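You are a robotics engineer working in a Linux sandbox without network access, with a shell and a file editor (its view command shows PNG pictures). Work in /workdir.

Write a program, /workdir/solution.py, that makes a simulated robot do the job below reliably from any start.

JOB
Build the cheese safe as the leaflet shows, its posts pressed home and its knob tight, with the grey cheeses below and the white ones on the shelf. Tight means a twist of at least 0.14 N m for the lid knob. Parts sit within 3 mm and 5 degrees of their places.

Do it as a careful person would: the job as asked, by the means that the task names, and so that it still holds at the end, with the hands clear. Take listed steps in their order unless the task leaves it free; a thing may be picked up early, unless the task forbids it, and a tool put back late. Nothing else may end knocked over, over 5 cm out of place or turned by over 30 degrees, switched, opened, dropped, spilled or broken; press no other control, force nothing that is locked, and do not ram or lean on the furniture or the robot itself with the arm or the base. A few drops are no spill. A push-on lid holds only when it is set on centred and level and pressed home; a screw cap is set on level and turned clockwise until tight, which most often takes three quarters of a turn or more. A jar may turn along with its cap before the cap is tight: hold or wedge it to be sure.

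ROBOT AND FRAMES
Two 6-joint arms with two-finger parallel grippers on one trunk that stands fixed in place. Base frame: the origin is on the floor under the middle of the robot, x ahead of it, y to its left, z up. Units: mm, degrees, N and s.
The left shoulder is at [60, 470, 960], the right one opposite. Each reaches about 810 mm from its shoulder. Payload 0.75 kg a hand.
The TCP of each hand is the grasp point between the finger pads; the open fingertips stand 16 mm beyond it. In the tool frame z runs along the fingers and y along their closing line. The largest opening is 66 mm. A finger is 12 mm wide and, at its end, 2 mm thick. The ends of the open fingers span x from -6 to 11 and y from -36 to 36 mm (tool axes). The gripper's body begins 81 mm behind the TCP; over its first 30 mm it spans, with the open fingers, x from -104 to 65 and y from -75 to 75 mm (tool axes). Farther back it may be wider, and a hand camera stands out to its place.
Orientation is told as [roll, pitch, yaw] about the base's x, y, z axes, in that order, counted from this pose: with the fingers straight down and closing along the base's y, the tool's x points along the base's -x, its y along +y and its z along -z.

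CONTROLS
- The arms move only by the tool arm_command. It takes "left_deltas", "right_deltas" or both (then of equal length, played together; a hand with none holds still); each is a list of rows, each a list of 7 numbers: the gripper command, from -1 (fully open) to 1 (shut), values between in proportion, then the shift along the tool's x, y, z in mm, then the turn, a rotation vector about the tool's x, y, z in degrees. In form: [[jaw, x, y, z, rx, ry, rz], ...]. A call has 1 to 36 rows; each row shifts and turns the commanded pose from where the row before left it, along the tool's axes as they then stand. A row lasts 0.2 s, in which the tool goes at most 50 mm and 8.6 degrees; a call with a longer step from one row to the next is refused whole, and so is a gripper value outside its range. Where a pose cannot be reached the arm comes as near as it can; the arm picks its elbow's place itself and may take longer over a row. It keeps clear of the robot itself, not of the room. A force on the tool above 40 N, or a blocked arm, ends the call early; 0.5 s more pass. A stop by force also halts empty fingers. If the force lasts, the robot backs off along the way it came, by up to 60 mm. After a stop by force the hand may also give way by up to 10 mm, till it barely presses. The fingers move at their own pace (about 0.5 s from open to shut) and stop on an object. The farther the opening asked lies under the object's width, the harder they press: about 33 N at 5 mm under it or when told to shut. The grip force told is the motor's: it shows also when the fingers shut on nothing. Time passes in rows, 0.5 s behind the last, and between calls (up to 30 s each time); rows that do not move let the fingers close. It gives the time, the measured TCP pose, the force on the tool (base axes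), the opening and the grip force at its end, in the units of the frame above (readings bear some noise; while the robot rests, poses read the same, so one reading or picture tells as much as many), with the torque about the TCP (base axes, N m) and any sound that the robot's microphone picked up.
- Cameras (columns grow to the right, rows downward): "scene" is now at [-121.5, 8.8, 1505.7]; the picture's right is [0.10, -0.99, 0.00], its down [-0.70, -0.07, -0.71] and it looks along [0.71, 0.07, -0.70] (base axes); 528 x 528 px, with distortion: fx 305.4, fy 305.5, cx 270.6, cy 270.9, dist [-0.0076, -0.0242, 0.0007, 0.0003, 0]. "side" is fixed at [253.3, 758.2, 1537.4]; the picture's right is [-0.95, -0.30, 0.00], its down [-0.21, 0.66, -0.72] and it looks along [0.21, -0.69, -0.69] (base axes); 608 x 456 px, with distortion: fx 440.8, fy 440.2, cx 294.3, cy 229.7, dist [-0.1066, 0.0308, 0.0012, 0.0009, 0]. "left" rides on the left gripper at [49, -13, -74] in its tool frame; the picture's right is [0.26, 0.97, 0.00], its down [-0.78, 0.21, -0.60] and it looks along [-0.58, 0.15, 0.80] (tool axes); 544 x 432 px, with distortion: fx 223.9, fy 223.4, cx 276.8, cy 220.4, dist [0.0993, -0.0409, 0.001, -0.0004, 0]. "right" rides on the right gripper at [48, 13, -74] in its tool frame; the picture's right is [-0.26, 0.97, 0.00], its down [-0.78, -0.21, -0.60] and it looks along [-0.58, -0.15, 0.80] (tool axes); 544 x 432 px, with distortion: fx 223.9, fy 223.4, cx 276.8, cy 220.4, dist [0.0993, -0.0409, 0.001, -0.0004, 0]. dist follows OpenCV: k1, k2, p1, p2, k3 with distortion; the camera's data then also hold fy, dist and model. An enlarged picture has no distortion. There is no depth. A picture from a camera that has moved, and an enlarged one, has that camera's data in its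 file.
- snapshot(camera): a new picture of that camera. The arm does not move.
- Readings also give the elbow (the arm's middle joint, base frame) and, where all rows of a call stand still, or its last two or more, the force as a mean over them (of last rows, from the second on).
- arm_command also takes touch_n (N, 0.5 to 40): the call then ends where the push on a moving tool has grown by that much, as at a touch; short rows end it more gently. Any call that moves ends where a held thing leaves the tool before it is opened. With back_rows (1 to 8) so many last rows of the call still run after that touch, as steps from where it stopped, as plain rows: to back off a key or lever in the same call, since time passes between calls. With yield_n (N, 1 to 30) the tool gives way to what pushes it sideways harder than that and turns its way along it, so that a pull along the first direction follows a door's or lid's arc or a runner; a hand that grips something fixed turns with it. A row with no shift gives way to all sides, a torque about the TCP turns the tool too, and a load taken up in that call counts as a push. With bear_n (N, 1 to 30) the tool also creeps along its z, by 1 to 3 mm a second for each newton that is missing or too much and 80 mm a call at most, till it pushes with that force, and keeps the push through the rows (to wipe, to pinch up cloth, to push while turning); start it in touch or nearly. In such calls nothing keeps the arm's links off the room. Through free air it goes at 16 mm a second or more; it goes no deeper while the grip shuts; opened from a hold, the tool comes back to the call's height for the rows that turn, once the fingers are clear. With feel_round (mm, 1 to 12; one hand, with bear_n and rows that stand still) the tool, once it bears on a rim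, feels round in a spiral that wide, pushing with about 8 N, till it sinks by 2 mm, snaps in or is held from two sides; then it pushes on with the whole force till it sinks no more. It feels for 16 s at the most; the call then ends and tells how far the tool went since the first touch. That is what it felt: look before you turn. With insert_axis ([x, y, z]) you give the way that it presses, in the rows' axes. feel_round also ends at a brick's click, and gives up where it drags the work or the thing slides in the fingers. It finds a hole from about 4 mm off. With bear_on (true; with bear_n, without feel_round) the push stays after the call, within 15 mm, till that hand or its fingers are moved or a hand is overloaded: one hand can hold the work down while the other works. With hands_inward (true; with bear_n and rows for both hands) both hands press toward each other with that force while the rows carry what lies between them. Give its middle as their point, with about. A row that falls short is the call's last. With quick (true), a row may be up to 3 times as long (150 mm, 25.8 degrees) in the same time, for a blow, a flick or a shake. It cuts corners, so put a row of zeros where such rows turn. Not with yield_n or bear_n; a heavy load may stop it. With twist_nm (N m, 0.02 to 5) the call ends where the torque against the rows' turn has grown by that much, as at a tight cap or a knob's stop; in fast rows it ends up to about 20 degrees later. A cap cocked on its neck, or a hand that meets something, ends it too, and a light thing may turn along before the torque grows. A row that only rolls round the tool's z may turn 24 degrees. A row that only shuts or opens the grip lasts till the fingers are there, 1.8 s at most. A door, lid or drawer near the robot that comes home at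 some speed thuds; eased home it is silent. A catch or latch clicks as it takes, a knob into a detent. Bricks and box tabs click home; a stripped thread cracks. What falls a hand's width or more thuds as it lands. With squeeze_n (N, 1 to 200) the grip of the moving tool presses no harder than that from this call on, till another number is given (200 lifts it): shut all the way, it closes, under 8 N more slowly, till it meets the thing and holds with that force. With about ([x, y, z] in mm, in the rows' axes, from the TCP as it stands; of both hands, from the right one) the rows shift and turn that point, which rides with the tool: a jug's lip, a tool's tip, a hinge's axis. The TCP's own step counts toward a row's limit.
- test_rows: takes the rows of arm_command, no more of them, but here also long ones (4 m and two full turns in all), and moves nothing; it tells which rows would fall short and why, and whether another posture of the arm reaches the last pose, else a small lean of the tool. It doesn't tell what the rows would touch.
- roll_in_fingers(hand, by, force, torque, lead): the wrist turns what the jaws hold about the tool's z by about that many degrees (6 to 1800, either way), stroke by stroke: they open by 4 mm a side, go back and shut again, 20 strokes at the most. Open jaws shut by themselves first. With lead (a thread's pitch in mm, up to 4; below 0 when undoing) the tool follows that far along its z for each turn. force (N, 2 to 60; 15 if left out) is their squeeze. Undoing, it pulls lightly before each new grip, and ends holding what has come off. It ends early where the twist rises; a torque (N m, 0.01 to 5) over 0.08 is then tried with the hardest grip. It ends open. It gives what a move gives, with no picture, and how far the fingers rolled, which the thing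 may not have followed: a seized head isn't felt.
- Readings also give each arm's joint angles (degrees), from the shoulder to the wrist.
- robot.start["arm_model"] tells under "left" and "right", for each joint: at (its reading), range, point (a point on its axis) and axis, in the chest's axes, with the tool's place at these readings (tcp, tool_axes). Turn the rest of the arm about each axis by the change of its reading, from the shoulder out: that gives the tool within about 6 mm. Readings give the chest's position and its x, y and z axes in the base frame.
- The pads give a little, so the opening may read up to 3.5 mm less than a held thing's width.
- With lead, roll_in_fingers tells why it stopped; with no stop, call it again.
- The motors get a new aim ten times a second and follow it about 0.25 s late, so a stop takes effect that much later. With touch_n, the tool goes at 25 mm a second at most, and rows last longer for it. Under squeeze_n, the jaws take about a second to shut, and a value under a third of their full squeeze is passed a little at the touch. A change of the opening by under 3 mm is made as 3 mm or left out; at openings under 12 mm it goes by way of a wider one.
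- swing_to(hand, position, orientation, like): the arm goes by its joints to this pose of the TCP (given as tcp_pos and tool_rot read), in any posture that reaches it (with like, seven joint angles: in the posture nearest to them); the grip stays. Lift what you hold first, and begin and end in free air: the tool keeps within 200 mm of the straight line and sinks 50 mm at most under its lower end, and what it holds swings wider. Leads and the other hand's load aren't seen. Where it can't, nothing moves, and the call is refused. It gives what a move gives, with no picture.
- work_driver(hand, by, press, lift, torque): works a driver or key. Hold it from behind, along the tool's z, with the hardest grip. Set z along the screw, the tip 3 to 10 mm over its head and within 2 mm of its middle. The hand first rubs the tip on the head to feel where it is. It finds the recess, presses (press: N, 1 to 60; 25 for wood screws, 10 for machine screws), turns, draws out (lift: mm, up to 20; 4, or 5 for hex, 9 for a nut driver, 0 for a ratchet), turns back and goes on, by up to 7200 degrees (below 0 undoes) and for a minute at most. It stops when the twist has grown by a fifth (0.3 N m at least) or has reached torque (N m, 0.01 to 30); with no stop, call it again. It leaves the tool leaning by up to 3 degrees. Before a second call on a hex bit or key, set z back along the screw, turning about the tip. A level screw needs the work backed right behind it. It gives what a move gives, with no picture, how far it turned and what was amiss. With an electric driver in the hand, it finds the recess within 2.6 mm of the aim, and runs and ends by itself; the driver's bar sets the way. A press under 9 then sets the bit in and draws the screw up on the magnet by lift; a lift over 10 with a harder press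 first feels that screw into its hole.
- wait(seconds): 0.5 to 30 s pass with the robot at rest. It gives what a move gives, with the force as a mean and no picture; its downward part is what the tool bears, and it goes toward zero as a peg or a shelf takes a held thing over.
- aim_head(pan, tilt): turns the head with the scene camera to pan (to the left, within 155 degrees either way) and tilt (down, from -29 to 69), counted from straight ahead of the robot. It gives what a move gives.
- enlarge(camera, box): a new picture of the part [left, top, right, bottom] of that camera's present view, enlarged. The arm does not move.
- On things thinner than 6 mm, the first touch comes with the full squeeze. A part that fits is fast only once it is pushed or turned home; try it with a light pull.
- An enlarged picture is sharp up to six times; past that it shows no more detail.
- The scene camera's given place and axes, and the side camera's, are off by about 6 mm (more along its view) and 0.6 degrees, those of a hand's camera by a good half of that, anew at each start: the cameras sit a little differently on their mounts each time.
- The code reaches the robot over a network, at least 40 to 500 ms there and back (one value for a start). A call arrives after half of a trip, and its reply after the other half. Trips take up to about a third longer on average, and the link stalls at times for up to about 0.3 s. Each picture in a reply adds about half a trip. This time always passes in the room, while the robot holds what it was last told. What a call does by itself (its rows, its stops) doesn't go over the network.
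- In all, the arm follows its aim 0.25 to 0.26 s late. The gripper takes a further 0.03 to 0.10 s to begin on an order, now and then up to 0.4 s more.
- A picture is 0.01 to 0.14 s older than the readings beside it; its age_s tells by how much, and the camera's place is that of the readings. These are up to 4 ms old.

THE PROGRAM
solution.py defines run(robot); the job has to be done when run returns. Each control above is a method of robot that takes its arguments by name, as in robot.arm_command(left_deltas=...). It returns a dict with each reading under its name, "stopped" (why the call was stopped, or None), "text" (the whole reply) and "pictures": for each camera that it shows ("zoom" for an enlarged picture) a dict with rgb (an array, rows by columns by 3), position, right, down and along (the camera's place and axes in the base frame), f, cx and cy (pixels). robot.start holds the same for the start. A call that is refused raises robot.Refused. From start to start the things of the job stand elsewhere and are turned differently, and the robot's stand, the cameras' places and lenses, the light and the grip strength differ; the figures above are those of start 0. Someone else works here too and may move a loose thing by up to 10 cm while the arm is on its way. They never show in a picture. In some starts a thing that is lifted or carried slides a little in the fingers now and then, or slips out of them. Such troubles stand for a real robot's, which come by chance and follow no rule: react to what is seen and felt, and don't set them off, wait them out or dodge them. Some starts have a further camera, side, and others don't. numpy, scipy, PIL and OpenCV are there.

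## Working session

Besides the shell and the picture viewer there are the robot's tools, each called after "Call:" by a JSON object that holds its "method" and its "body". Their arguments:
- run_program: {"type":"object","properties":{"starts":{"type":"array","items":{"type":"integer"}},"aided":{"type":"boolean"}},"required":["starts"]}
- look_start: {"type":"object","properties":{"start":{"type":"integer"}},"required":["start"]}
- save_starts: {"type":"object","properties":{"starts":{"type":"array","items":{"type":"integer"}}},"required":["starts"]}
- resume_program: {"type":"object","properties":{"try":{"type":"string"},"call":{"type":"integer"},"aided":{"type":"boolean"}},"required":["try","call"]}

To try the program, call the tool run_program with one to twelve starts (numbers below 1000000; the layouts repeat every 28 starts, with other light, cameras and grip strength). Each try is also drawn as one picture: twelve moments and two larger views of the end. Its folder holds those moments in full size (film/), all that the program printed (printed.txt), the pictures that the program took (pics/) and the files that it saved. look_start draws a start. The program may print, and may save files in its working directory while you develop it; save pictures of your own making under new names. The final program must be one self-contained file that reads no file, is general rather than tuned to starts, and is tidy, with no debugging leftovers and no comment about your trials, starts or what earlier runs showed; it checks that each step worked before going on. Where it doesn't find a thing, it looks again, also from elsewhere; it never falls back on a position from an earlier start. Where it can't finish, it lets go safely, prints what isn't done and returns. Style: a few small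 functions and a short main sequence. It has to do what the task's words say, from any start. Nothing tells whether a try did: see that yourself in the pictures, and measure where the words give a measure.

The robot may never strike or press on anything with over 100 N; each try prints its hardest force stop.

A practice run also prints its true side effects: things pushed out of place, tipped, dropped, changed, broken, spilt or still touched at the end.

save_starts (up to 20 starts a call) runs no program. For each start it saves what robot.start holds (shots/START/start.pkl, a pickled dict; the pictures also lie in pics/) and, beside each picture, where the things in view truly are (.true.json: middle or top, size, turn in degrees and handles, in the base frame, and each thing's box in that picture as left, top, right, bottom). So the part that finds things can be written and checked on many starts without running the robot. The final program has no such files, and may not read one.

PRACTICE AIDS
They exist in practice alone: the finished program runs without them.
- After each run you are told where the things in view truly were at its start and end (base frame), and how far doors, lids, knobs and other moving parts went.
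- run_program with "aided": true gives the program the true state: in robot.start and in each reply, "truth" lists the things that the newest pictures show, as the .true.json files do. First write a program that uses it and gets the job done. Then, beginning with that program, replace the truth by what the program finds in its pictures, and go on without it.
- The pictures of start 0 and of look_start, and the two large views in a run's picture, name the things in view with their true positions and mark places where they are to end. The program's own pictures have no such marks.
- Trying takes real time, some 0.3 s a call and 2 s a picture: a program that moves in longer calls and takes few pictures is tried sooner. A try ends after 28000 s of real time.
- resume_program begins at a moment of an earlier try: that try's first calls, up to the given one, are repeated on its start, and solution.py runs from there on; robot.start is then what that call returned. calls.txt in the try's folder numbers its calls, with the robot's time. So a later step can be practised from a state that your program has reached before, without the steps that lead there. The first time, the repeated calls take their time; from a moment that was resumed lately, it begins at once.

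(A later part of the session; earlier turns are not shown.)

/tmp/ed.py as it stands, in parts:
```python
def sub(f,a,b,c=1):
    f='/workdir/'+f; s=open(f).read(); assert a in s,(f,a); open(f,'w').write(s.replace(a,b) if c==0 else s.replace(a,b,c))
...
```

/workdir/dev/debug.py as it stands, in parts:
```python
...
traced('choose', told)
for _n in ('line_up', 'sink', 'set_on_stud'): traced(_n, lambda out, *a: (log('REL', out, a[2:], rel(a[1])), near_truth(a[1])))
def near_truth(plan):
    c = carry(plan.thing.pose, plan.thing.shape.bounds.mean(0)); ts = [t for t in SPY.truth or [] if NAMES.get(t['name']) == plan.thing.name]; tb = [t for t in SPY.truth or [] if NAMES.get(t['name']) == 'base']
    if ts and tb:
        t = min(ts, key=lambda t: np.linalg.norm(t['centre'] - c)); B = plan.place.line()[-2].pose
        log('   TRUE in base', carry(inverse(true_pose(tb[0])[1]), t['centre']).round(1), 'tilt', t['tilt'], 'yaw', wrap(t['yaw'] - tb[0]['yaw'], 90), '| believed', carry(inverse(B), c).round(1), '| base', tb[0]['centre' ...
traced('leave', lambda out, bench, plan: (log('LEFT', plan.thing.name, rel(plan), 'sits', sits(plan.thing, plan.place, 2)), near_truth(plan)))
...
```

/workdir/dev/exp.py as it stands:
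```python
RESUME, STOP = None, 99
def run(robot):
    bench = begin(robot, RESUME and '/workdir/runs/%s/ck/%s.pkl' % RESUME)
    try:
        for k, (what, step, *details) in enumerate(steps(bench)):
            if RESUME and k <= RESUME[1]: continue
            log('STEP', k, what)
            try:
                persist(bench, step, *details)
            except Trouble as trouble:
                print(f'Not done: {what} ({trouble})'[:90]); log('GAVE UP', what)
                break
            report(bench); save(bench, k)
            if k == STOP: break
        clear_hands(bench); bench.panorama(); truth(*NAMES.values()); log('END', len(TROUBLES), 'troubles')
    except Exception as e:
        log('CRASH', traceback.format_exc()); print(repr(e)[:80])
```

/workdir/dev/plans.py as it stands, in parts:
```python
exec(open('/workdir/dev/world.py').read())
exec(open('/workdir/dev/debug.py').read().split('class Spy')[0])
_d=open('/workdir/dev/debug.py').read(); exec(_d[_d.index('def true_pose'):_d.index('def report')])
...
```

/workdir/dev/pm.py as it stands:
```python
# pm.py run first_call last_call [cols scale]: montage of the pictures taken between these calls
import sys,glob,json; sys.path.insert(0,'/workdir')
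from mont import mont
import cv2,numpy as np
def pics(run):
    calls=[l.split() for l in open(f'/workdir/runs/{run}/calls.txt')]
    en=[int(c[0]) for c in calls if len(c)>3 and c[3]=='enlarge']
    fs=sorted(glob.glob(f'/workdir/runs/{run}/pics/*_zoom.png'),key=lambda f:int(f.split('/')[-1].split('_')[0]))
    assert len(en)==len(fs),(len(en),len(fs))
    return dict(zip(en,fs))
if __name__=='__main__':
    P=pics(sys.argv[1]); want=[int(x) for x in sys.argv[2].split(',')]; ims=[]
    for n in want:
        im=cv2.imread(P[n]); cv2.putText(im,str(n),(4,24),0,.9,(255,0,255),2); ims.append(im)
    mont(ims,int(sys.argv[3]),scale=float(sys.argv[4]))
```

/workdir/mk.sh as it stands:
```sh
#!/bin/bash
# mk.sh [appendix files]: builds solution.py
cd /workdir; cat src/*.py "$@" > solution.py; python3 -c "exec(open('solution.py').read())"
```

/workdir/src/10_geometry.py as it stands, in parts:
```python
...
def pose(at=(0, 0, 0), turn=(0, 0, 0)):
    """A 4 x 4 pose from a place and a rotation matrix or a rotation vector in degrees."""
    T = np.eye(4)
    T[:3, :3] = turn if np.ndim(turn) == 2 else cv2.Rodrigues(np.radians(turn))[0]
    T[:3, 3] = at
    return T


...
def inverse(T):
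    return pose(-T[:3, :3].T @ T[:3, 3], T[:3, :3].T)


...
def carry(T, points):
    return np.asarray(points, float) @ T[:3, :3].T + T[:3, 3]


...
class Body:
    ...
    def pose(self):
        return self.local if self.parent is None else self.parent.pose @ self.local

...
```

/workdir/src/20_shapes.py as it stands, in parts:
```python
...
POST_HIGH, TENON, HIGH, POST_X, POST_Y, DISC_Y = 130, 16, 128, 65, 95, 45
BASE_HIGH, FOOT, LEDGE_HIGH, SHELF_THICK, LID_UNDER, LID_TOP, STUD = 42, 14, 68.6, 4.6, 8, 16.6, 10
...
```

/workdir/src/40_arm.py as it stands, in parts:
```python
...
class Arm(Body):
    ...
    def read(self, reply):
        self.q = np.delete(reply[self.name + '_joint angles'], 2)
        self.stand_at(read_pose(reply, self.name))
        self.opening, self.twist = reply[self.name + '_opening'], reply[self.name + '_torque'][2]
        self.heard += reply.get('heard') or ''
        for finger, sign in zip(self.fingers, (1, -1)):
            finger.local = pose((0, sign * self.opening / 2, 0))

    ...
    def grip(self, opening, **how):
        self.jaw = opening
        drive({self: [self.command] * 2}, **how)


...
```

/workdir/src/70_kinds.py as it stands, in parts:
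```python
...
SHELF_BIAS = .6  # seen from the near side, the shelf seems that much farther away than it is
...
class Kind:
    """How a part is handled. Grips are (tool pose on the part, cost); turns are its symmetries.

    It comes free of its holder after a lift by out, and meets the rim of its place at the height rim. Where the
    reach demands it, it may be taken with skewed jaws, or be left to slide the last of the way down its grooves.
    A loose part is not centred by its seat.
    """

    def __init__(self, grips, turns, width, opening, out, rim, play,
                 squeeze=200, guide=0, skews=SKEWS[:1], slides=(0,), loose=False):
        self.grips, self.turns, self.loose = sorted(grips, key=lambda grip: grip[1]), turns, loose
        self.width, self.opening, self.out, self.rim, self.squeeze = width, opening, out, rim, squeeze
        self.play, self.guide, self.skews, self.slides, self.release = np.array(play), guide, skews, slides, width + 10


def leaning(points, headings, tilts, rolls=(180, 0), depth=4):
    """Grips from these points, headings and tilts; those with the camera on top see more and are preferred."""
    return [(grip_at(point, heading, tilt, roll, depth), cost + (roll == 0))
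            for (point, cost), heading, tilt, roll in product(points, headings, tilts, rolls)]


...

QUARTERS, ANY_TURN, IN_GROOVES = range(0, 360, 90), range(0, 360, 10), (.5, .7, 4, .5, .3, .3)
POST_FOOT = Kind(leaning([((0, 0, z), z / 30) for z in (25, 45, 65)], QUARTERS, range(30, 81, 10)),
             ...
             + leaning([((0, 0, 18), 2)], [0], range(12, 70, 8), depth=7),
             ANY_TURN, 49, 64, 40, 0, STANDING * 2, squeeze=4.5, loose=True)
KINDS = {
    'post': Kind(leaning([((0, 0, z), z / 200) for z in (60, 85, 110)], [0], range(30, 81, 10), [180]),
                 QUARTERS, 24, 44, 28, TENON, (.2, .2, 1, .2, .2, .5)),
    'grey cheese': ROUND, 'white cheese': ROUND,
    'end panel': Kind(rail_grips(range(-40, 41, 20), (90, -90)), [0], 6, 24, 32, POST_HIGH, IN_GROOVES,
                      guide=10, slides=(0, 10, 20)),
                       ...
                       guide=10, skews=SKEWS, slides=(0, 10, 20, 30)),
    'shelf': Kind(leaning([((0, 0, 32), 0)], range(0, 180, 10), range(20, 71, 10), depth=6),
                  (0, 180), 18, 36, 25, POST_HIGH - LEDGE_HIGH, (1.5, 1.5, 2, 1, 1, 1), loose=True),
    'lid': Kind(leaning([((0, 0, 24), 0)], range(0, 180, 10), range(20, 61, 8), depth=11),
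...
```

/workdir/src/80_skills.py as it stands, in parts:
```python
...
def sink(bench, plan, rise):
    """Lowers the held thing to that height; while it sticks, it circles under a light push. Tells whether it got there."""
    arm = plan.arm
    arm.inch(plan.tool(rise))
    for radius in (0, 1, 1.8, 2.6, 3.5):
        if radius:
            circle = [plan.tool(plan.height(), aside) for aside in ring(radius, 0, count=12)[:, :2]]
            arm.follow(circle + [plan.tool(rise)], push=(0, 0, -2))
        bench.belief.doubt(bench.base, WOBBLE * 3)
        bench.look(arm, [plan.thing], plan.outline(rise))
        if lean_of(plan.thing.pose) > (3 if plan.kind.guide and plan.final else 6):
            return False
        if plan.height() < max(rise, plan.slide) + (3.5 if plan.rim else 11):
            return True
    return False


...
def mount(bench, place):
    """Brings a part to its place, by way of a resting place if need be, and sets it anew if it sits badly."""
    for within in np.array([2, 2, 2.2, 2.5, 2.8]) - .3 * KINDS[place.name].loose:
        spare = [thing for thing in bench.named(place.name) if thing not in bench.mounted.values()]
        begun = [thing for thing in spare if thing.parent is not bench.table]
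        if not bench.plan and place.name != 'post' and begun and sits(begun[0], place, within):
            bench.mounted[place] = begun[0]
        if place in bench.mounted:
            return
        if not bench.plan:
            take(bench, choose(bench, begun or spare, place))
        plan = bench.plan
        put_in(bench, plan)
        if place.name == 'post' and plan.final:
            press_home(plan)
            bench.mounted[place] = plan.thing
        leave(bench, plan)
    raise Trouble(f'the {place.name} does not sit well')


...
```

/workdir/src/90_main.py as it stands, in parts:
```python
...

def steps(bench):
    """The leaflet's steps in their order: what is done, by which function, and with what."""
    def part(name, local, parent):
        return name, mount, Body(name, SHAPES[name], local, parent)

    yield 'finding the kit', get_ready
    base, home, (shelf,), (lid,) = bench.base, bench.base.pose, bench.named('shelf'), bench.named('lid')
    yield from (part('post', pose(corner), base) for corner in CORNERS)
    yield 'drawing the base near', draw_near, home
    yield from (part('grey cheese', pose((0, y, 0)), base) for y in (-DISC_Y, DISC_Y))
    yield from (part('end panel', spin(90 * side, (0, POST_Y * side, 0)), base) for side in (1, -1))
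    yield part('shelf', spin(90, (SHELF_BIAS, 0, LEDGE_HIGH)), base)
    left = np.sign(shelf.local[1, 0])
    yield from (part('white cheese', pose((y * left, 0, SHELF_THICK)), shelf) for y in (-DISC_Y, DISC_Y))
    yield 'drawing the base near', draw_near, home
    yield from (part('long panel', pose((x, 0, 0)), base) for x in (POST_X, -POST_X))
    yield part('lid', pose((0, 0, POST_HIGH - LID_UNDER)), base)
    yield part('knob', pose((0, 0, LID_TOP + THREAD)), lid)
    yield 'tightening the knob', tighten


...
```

View /tmp/m.png

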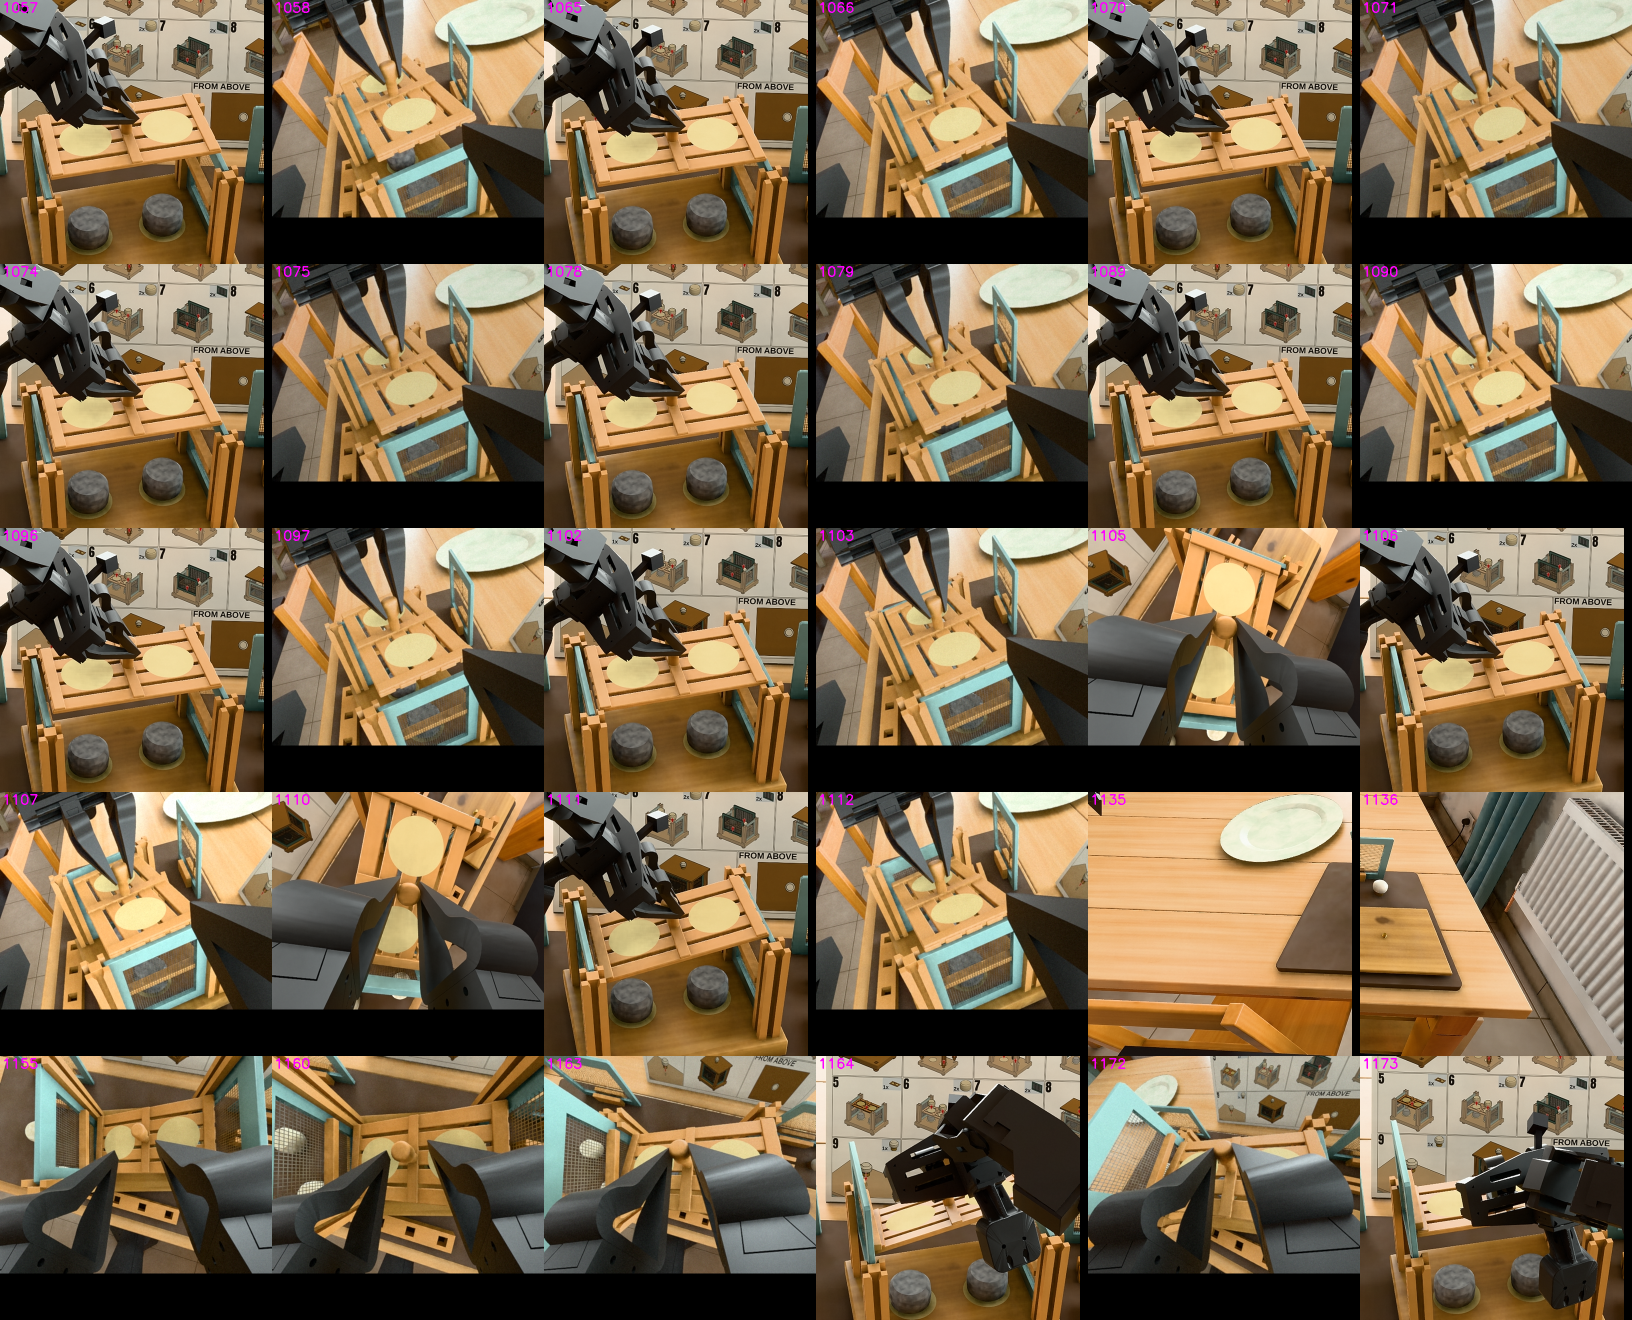

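```bash
cd /workdir
for f in runs/032*/log.txt; do echo $f; grep -A1 -E "LEFT (shelf|white)" $f | grep -v '^--' | cut -c12-150 | paste - - | sed 's/  */ /g' | sed 's/TRUE in base//; s/| base.*//' ; grep "PLAN shelf" $f | cut -c12-140; done; cat src/50_plan.py | sed -n 17,105p
```

```text
runs/032_start140/log.txt
 LEFT shelf [-0.49 0.26 -0.6 0.02 -0.1 0.17] sits True	  [ 0. 0. 89.] tilt 0 yaw 0.0 | believed [ 0.3 0.5 89. ] 
 LEFT white cheese [ 1.21 -0.03 0. 0. 0. 0.09] sits True	  [ 1.1 -44.3 89. ] tilt 0 yaw 16.0 | believed [ 1.5 -44.1 88.6] 
 LEFT white cheese [-0.14 0.83 0.03 -0. 0. 0.07] sits True	  [-1.1 45.3 89. ] tilt 0 yaw -28.0 | believed [-0. 46.1 88.8] 
 PLAN shelf left final cost 1.0 grip [-2.11 -5.78 34.67] tilt 40 roll 180 head 70 -14 spare 209 103 slide 0
runs/032_start141/log.txt
 LEFT shelf [-1.29 1.14 -0.85 0.01 0.21 -0.09] sits True	  [-1. -1. 89.] tilt 0 yaw 0.0 | believed [-1.1 -1.2 88.8] 
 LEFT white cheese [-0.45 0.28 0.05 0. -0. 0.31] sits True	  [ -1.4 -45.1 89. ] tilt 0 yaw 44.0 | believed [ -1.6 -46.1 88.5] 
 LEFT white cheese [-0.59 0.01 0.06 0. 0. 0.12] sits True	  [-1.5 44. 89. ] tilt 0 yaw 10.0 | believed [-1.7 43.8 88.6] 
 PLAN shelf left final cost 1.0 grip [ 0.    6.15 34.67] tilt 40 roll 180 head -89 -2 spare 163 105 slide 0
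 PLAN shelf left final cost 1.0 grip [ 0.    6.15 34.67] tilt 40 roll 180 head -90 -1 spare 162 106 slide 0
runs/032_start145/log.txt
 LEFT shelf [-0.59 0.46 -0.85 -0.15 0.1 -0.46] sits True	  [ 0. 0. 89.] tilt 0 yaw 0.0 | believed [ 0.5 0.6 88.7] 
 LEFT white cheese [ 0.99 -0.44 -0.01 -0. 0. 0.21] sits True	  [ -1.1 -44.9 89. ] tilt 0 yaw -11.0 | believed [ -1.1 -44.9 88.7] 
 LEFT white cheese [-0.31 -0.79 -0.04 0. -0. 0.17] sits True	  [ 0.2 45.1 89. ] tilt 0 yaw -14.0 | believed [ 0.6 45. 88.4] 
 PLAN shelf left final cost 1.1 grip [-2.11 -5.78 34.67] tilt 40 roll 180 head 69 -8 spare 180 63 slide 0
runs/032_start146/log.txt
 LEFT shelf [-0.62 -0.18 -0.89 0.01 0.31 0.22] sits True	  [ 0. 0. 89.] tilt 0 yaw 0.0 | believed [ 0.2 -0.5 88.7] 
 LEFT white cheese [ 1.47 -0.63 0.03 0. 0. -0.37] sits True	  [ 1.9 -44.9 89. ] tilt 0 yaw -35.0 | believed [ 1.6 -45.6 88.7] 
 LEFT white cheese [-0.09 -1.24 -0.02 -0. -0. 0.07] sits True	  [-140.2 41.3 -11. ] tilt 0 yaw -18.0 | believed [-4.7 59. 32. ] 
 LEFT white cheese [ 0.78 -0.47 -0.07 0. -0. -0.63] sits True	  [ 0. 45.4 89. ] tilt 0 yaw -11.0 | believed [ 0.1 43.9 88.4] 
 PLAN shelf left final cost 1.6 grip [ 0.    6.52 33.56] tilt 50 roll 180 head -90 -14 spare 188 42 slide 0
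runs/032_start147/log.txt
 LEFT shelf [ 1.87 1.6 -1.11 0.12 -0.06 -0.05] sits False	  [ 0.7 -1.2 89. ] tilt 0 yaw 0.0 | believed [ 1.6 -1.8 88.5] 
 LEFT shelf [ 1.25 0.42 -0.85 0.04 0.11 0.29] sits True	  [-0.3 -1. 89. ] tilt 0 yaw 1.0 | believed [ 0.4 -1.3 88.7] 
 LEFT white cheese [ 1.14 -2.17 -0.01 0. 0. -0. ] sits False	  [ 1.1 -47.1 89. ] tilt 0 yaw 9.0 | believed [ 1.7 -47.9 88.7] 
 LEFT white cheese [ 0.6 0.27 -0.03 0. 0. 0.04] sits True	  [ 0.6 -44.9 89. ] tilt 0 yaw 8.0 | believed [ 0.8 -45.4 88.7] 
 LEFT white cheese [-0.69 0.78 0.08 -0. -0. -0.21] sits True	  [-0.6 44.9 89. ] tilt 0 yaw 4.0 | believed [ 1. 45. 88.5] 
 PLAN shelf left final cost 1.5 grip [-3.08 -5.33 34.67] tilt 40 roll 180 head 59 -15 spare 194 52 slide 0
 PLAN shelf left final cost 1.6 grip [-6.15 -0.   34.67] tilt 40 roll 180 head -74 -75 spare 44 46 slide 0
runs/032_start151/log.txt
 LEFT shelf [ 0.47 -0.63 -1.01 -0.21 0. 0.13] sits True	  [-1.2 -0.7 89. ] tilt 0 yaw 0.0 | believed [-0.6 -0.5 88.6] 
 LEFT white cheese [ 0.68 0.94 0.04 -0. -0. -0. ] sits True	  [ -0.4 -46.1 89. ] tilt 0 yaw 34.0 | believed [ 0.4 -46. 88.4] 
 LEFT white cheese [0.34 0.45 0.04 0. 0. 0.35] sits True	  [-1. 44.4 89. ] tilt 0 yaw 8.0 | believed [-0.5 44.3 88.5] 
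 PLAN shelf left final cost 1.1 grip [-2.11 -5.78 34.67] tilt 40 roll 180 head 70 -7 spare 184 66 slide 0
runs/032_start152/log.txt
 LEFT shelf [ 0.41 0.01 -0.71 0.03 -0.2 0.29] sits True	  [-1.1 -0.9 89. ] tilt 0 yaw 0.0 | believed [-0. -0.3 88.9] 
 LEFT white cheese [ 1.76 -0.05 0.02 0. 0. -0.5 ] sits True	  [ 0.5 -45.4 89. ] tilt 0 yaw -12.0 | believed [ 1.6 -45.7 88.9] 
 LEFT white cheese [ 0.04 -1.69 0.01 0. -0. 0.06] sits True	  [ 0.3 43.3 89. ] tilt 0 yaw -30.0 | believed [ 0.4 43.2 88.6] 
 PLAN shelf left final cost 1.0 grip [-2.11 -5.78 34.67] tilt 40 roll 180 head 70 -14 spare 203 99 slide 0
runs/032_start158/log.txt
 LEFT shelf [-1.13 -0.6 -0.86 0.11 0.18 0.27] sits True	  [ 1. 0. 89.] tilt 0 yaw 0.0 | believed [ 0.6 -1.1 88.7] 
 LEFT white cheese [ 0.36 -3.04 0.05 0. -0. 0.02] sits False	  [ 3.6 -46.9 89. ] tilt 0 yaw 42.0 | believed [ 3.3 -48. 88.4] 
 LEFT white cheese [ 0.67 -2.03 0.09 0. 0. -0. ] sits False	  [ 2.6 -45.9 89. ] tilt 0 yaw 43.0 | believed [ 2.8 -47. 88.6] 
 LEFT white cheese [ 1.73 -1.7 0.06 0. 0. 0.02] sits False	  [ 2.5 43.1 89. ] tilt 0 yaw 22.0 | believed [ 2.6 43. 88.5] 
 LEFT white cheese [ 0.92 -0.94 0.04 0. 0. 0.04] sits True	  [ 1.5 44.1 89. ] tilt 0 yaw 24.0 | believed [ 1.5 43.4 88.5] 
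 PLAN shelf left final cost 1.0 grip [ 0.    6.15 34.67] tilt 40 roll 180 head -89 -1 spare 161 106 slide 0
runs/032_start159/log.txt
 LEFT shelf [-0.08 0.02 -0.75 0.05 0.22 0.25] sits True	  [-1. -0. 89.] tilt 0 yaw 0.0 | believed [-0. 0. 88.9] 
 LEFT white cheese [-0.81 -0.11 0.04 -0. 0. 0.05] sits True	  [ 0.5 -44. 89. ] tilt 0 yaw 27.0 | believed [ 1.1 -44.3 88.4] 
 LEFT white cheese [-0.09 2.01 0.06 -0. 0. -0.04] sits False	  [-1.6 46. 89. ] tilt 0 yaw 9.0 | believed [-0.7 47. 88.4] 
 LEFT white cheese [-0.25 -0.08 0.04 -0. 0. 0.09] sits True	  [-1.5 44. 89. ] tilt 0 yaw 10.0 | believed [-0.5 44.8 88.5] 
 PLAN shelf left final cost 1.0 grip [ 0.    6.15 34.67] tilt 40 roll 180 head -89 -2 spare 163 107 slide 0
runs/032_start162/log.txt
 LEFT shelf [ 0.64 0.88 -0.57 0.16 -0.2 -0.08] sits True	  [ 1. 0.1 89. ] tilt 0 yaw 0.0 | believed [ 0.8 -0.6 89. ] 
 LEFT white cheese [-0.1 -2.06 -0.02 0. 0. 0.11] sits False	  [-122.8 -17.1 -11. ] tilt 0 yaw -23.0 | believed [-2.3 -1.1 32. ] 
 LEFT white cheese [-0.24 -1.52 -0.03 0. -0. 0.08] sits True	  [ 1.4 -44.2 89. ] tilt 0 yaw -29.0 | believed [ 1.7 -44.2 88.6] 
 LEFT white cheese [ 0.2 -1.52 -0. 0. 0. -0.02] sits True	  [-130.1 42.5 -11. ] tilt 0 yaw -21.0 | believed [-2.6 59.4 32. ] 
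 LEFT white cheese [ 1.79 -2.34 -0.12 -0. -0. 0.46] sits False	  [ 2.2 47.6 89. ] tilt 0 yaw 22.0 | believed [ 1.9 47.1 88.6] 
 LEFT white cheese [-0.69 -0.66 -0.11 -0. -0. -0.21] sits True	  [ 1.5 45.5 89. ] tilt 0 yaw 22.0 | believed [ 1.2 44.3 88.6] 
 PLAN shelf left final cost 3.2 grip [-1.33 -2.31 38.15] tilt 50 roll 0 head 60 -37 spare 146 40 slide 0
def backed(T, way):
    return T @ pose((0, 0, -way))


class Room:
    """The solids that an arm has to keep clear of."""

    def __init__(self, things):
        solids = [(thing.pose, np.array(solid[:3]), solid[3]) for thing in things for solid in thing.shape.solids]
        self.back = np.array([inverse(T @ pose(ranges.mean(1))) for T, ranges, _ in solids])
        self.radius = np.array([radius for *_, radius in solids])
        self.half = np.array([np.ptp(ranges, axis=1) / 2 - (radius, radius, 0) for _, ranges, radius in solids])

    def gaps(self, points, k=slice(None)):
        """The distance from each solid to each point."""
        own = points @ self.back[k, :3, :3].transpose(0, 2, 1) + self.back[k, None, :3, 3]
        out = np.maximum(np.abs(own) - self.half[k, None], 0)
        return np.hypot(np.maximum(np.hypot(out[..., 0], out[..., 1]) - self.radius[k, None], 0), out[..., 2])

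    def gap(self, points, weights=1):
        middle = points.mean(0, keepdims=True)
        near = self.gaps(middle)[:, 0] < np.linalg.norm(points - middle, axis=1).max() + 40
        return (self.gaps(points, near) * weights).min(initial=40)

    def clearance(self, chain, q, opening):
        """How far the hand and the forearm stay off; the fingertips' gaps count more, as they are known best."""
        tool, (_, _, elbow, wrist, *_), _ = chain.links(q)
        fingers = np.vstack([(FINGER_SKIN + (0, opening / 2, 0)) * (1, side, 1) for side in (1, -1)])
        limb = np.vstack([np.linspace(carry(tool, (0, 0, -150)), wrist, 3), np.linspace(wrist, elbow, 10)])
        return min(self.gap(carry(tool, fingers), np.interp(fingers[:, 2], (-40, 10), (1, 2.5))),
                   self.gap(carry(tool, PALM_SKIN)), self.gaps(limb).min() - 36)


def strain(chain, tool):
    """The joint angles for a tool pose, and a cost that grows near the ends of the reach and the joints."""
    spare, q = chain.spare(tool), chain.joints(tool)
    play = min((q - LIMITS[:, 0]).min(), (LIMITS[:, 1] - q).min())
    return q, (12 / spare) ** 2 + (9 / play) ** 2 if spare > 3 and play > 5 else np.inf


def station_cost(arm, room, tool, opening, rise, most=np.inf):
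    """The cost of taking or leaving a thing with this tool pose, and the free pose to come from and go to."""
    (q, cost), (high, more) = strain(arm.chain, tool), strain(arm.chain, lifted(tool, rise))
    cost = max(cost, more) + (np.abs(q - high).max() / 60) ** 2
    if cost >= most:
        return np.inf, None
    gap = room.clearance(arm.chain, q, opening)
    if gap < 1 or cost + (10 / gap) ** 2 >= most:
        return np.inf, None
    ways = []
    for out in (backed(tool, 50), lifted(backed(tool, 35), 25), lifted(tool, 45), lifted(backed(tool, 20), 55)):
        (end, extra), middle = strain(arm.chain, out), arm.chain.joints(between(tool, out, 2)[0])
        if extra < np.inf:
            stops = (middle, 1), (end, 1.5), (raised(arm.chain, end, 35), 2), (raised(arm.chain, end, 70), 2)
            gaps = [gap] + [room.clearance(arm.chain, joints, opening) / share for joints, share in stops]
            ways.append((cost + extra / 4 + (10 / max(min(gaps), .1)) ** 2, out))
    return min(ways, key=lambda way: way[0], default=(np.inf, None))


def raised(chain, q, rise):
    """The joints with the tool that much higher, and drawn in as far as the reach needs."""
    tool = lifted(chain.tool(q), rise)
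    wrist = carry(tool, (0, 0, -HAND)) - chain.shoulder
    share = min(1, np.sqrt(max(585 ** 2 - wrist[2] ** 2, 1)) / np.hypot(*wrist[:2]))
    return np.clip(chain.joints(pose((*(share - 1) * wrist[:2], 0)) @ tool), LIMITS[:, 0] + 8, LIMITS[:, 1] - 8)


def route(arm, room, goal, least=.2):
    """Tool poses on a clear way to the goal's joint angles, led over the things as far as needed; or None."""
    chain, start = arm.chain, arm.joints
    load = [carry(arm.load.local, points) for points in arm.load.shape.skins()] if arm.load else []

    def gap(q):
        return min([room.clearance(chain, q, max(arm.jaw, arm.opening))] + [room.gap(carry(chain.tool(q), p)) for p in load])

    ends, ways = [(chain.tool(q), gap(q)) for q in (start, goal)], []
    up, down = ([q] + [raised(chain, q, rise) for rise in range(28, 200, 28)] for q in (start, goal))
    for first, last in sorted(product((0, 1, 2, 4, 7), repeat=2), key=sum):
        knots = up[:first + 1] + down[last::-1]
        path = [q for a, b in zip(knots, knots[1:])
                for q in np.linspace(a, b, int(max(np.abs(b - a) * (9, 9, 8, 4, 4, 3)) / 20) + 2)[1:]]
        tools = [chain.tool(q) for q in path]
        wanted = [min([22] + [.8 * free + .1 * apart(end, tool) for end, free in ends]) for tool in tools]
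        ways.append((min((gap(q) + 1) / (need + 1) for q, need in zip(path, wanted)), tools))
        if ways[-1][0] >= 1:
            break
    share, tools = max(ways, key=lambda way: way[0])
    return tools if share > least else None
```

```bash
cd /workdir && python3 - <<'E'
exec(open('dev/ed.py').read())
S='src/80_skills.py'; K='src/70_kinds.py'; M='src/90_main.py'
sub(S,"for within in np.array([2, 2, 2.2, 2.5, 2.8]) - .3 * KINDS[place.name].loose:","for within in KINDS[place.name].near + np.array([0, 0, .2, .5, .8]):")
sub(S,"(3 if plan.kind.guide and plan.final else 6)","(3 if plan.rim > 20 and plan.final else 6)")
sub(K,"    A loose part is not centred by its seat.\n","    A loose part is not centred by its seat. A part that does not end so near its place is set anew.\n")
sub(K,"slides=(0,), loose=False):\n        self.grips, self.turns, self.loose = sorted(grips, key=lambda grip: grip[1]), turns, loose",
      "slides=(0,), loose=False, near=2):\n        self.grips, self.turns, self.loose, self.near = sorted(grips, key=lambda grip: grip[1]), turns, loose, near")
sub(K,"squeeze=4.5, loose=True)","squeeze=4.5, loose=True, near=1.6)")
sub(K,"""    'shelf': Kind(leaning([((0, 0, 32), 0)], range(0, 180, 10), range(20, 71, 10), depth=6),
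                  (0, 180), 18, 36, 25, POST_HIGH - LEDGE_HIGH, (1.5, 1.5, 2, 1, 1, 1), loose=True),""",
"""    'shelf': Kind(shelf_grips(range(50, 131, 10), 0) + shelf_grips(range(-40, 41, 10), 6),
                  (0, 180), 18, 36, 25, POST_HIGH - LEDGE_HIGH, (1.5, 1.5, 2, 1, 1, 1), loose=True, near=2.2),""")
sub(K,"QUARTERS, ANY_TURN, IN_GROOVES =",'''def shelf_grips(headings, cost):
    """Grips on the shelf's handle. With the jaws across its length, the shelf tips in them where an end catches."""
    return leaning([((0, 0, 32), cost)], headings, range(20, 71, 10), depth=6)


QUARTERS, ANY_TURN, IN_GROOVES =''')
sub(M,"def steps(bench):",'''def on_shelf(shelf, y):
    """A cheese's place on the shelf: halfway between its disc and where the disc of a well centred shelf would be."""
    ideal = carry(inverse(shelf.local), (SHELF_BIAS, y, LEDGE_HIGH))[:2]
    return pose((*(ideal + (np.sign(ideal[0]) * DISC_Y, 0)) / 2, SHELF_THICK))


def steps(bench):''')
sub(M,"""    left = np.sign(shelf.local[1, 0])
    yield from (part('white cheese', pose((y * left, 0, SHELF_THICK)), shelf) for y in (-DISC_Y, DISC_Y))""",
"""    yield from (part('white cheese', on_shelf(shelf, y), shelf) for y in (-DISC_Y, DISC_Y))""")
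sub('dev/debug.py',"for _n in ('line_up', 'sink', 'set_on_stud'):","for _n in ('line_up', 'sink', 'set_on_stud', 'centre'):")
E
grep -n "def carry" -A4 src/10_geometry.py; ./mk.sh dev/debug.py dev/exp.py && python3 dev/lint.py; timeout 550 python3 dev/sim.py 10,12,0 3 18 27 14 12 22; cat dev/sum.py
```

```text
28:def carry(T, points):
29-    return np.asarray(points, float) @ T[:3, :3].T + T[:3, 3]
30-
31-
32-def yaw_of(T):
unused ['run', 'LOG']
unused attrs ['wrapper', 'part', 'worth', 'clear', 'call']
3 y0 40 [ 0. -0.  0.] [-38,10,12] | 10 l/1 | 11 l/2 | 12 l/4 5s
18 y0 114 [-0. -0.  0.] [-40,-16,-2] | 10 l/1 | 11 l/2 | 12 l/2 spare=10 4s
27 y0 30 [0. 0. 0.] [-35,0,14] | 10 l/1 | 11 l/2 | 12 l/6 !s no clear way@travel<put_in<mount !s no clear way@travel<put_in<mount l/6 7s
14 y0 64 [ 0. -0. -0.] [-40,-16,8] | 10 l/1 | 11 l/2 | 12 l/3 5s
12 y0 64 [-0.  0.  0.] [-40,-16,8] | 10 l/1 | 11 l/2 | 12 l/3 5s
22 y0 -64 [-0. -0. -0.] [-43,6,-8] | 10 l/3 | 11 l>/1 r/3 | 12 l>/1 r/3 12s
import re,sys,glob
for f in sorted(glob.glob(f'/workdir/runs/{sys.argv[1]}*/log.txt')):
    L=[l.split(None,2) for l in open(f) if l[:4].strip().isdigit() or l[:5].strip().isdigit()]
    out=[];last=None;step=None;n0=0;tr=0;fin=''
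    for i,(n,t,l) in enumerate(L):
        if l.startswith(('STEP','END')):
            if step is not None: out.append(f'{step}:{int(n)-n0}'+'!'*min(tr,3)+fin)
            step,n0,tr,fin=l.split()[1],int(n),0,''
        if l.startswith('TROUBLE'): tr+=1
        m=re.search(r'\| base \[(\S+), (\S+), \S+\] (\S+)',l)
        if m:
            b=[float(x) for x in m.groups()]
            if last and (abs(b[0]-last[0])+abs(b[1]-last[1])>4 or abs(b[2]-last[2])>1.5): fin+='<%d:%d,%d,%d>'%(int(n),b[0]-last[0],b[1]-last[1],b[2]-last[2]) if step!='6' else ''
            last=b
    print(f.split('/')[-2][9:],' '.join(out))
```

```bash
cd /workdir; ls; wc -l src/*.py; cat mk.sh; cat dev/exp.py | head -40
```

```text
dev
mk.sh
mont.py
old
pano
pics
runs
shots
solution.py
src
start0
   18 src/00_head.py
  200 src/10_geometry.py
   89 src/20_shapes.py
  260 src/30_vision.py
  246 src/40_arm.py
  105 src/50_plan.py
  172 src/60_bench.py
  216 src/65_survey.py
  170 src/70_kinds.py
  427 src/80_skills.py
   59 src/90_main.py
 1962 total
#!/bin/bash
# mk.sh [appendix files]: builds solution.py
cd /workdir; cat src/*.py "$@" > solution.py; python3 -c "exec(open('solution.py').read())"
RESUME, STOP = None, 99
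def run(robot):
    bench = begin(robot, RESUME and '/workdir/runs/%s/ck/%s.pkl' % RESUME)
    try:
        for k, (what, step, *details) in enumerate(steps(bench)):
            if RESUME and k <= RESUME[1]: continue
            log('STEP', k, what)
            try:
                persist(bench, step, *details)
            except Trouble as trouble:
                print(f'Not done: {what} ({trouble})'[:90]); log('GAVE UP', what)
                break
            report(bench); save(bench, k)
            if k == STOP: break
        clear_hands(bench); bench.panorama(); truth(*NAMES.values()); log('END', len(TROUBLES), 'troubles')
    except Exception as e:
        log('CRASH', traceback.format_exc()); print(repr(e)[:80])
```

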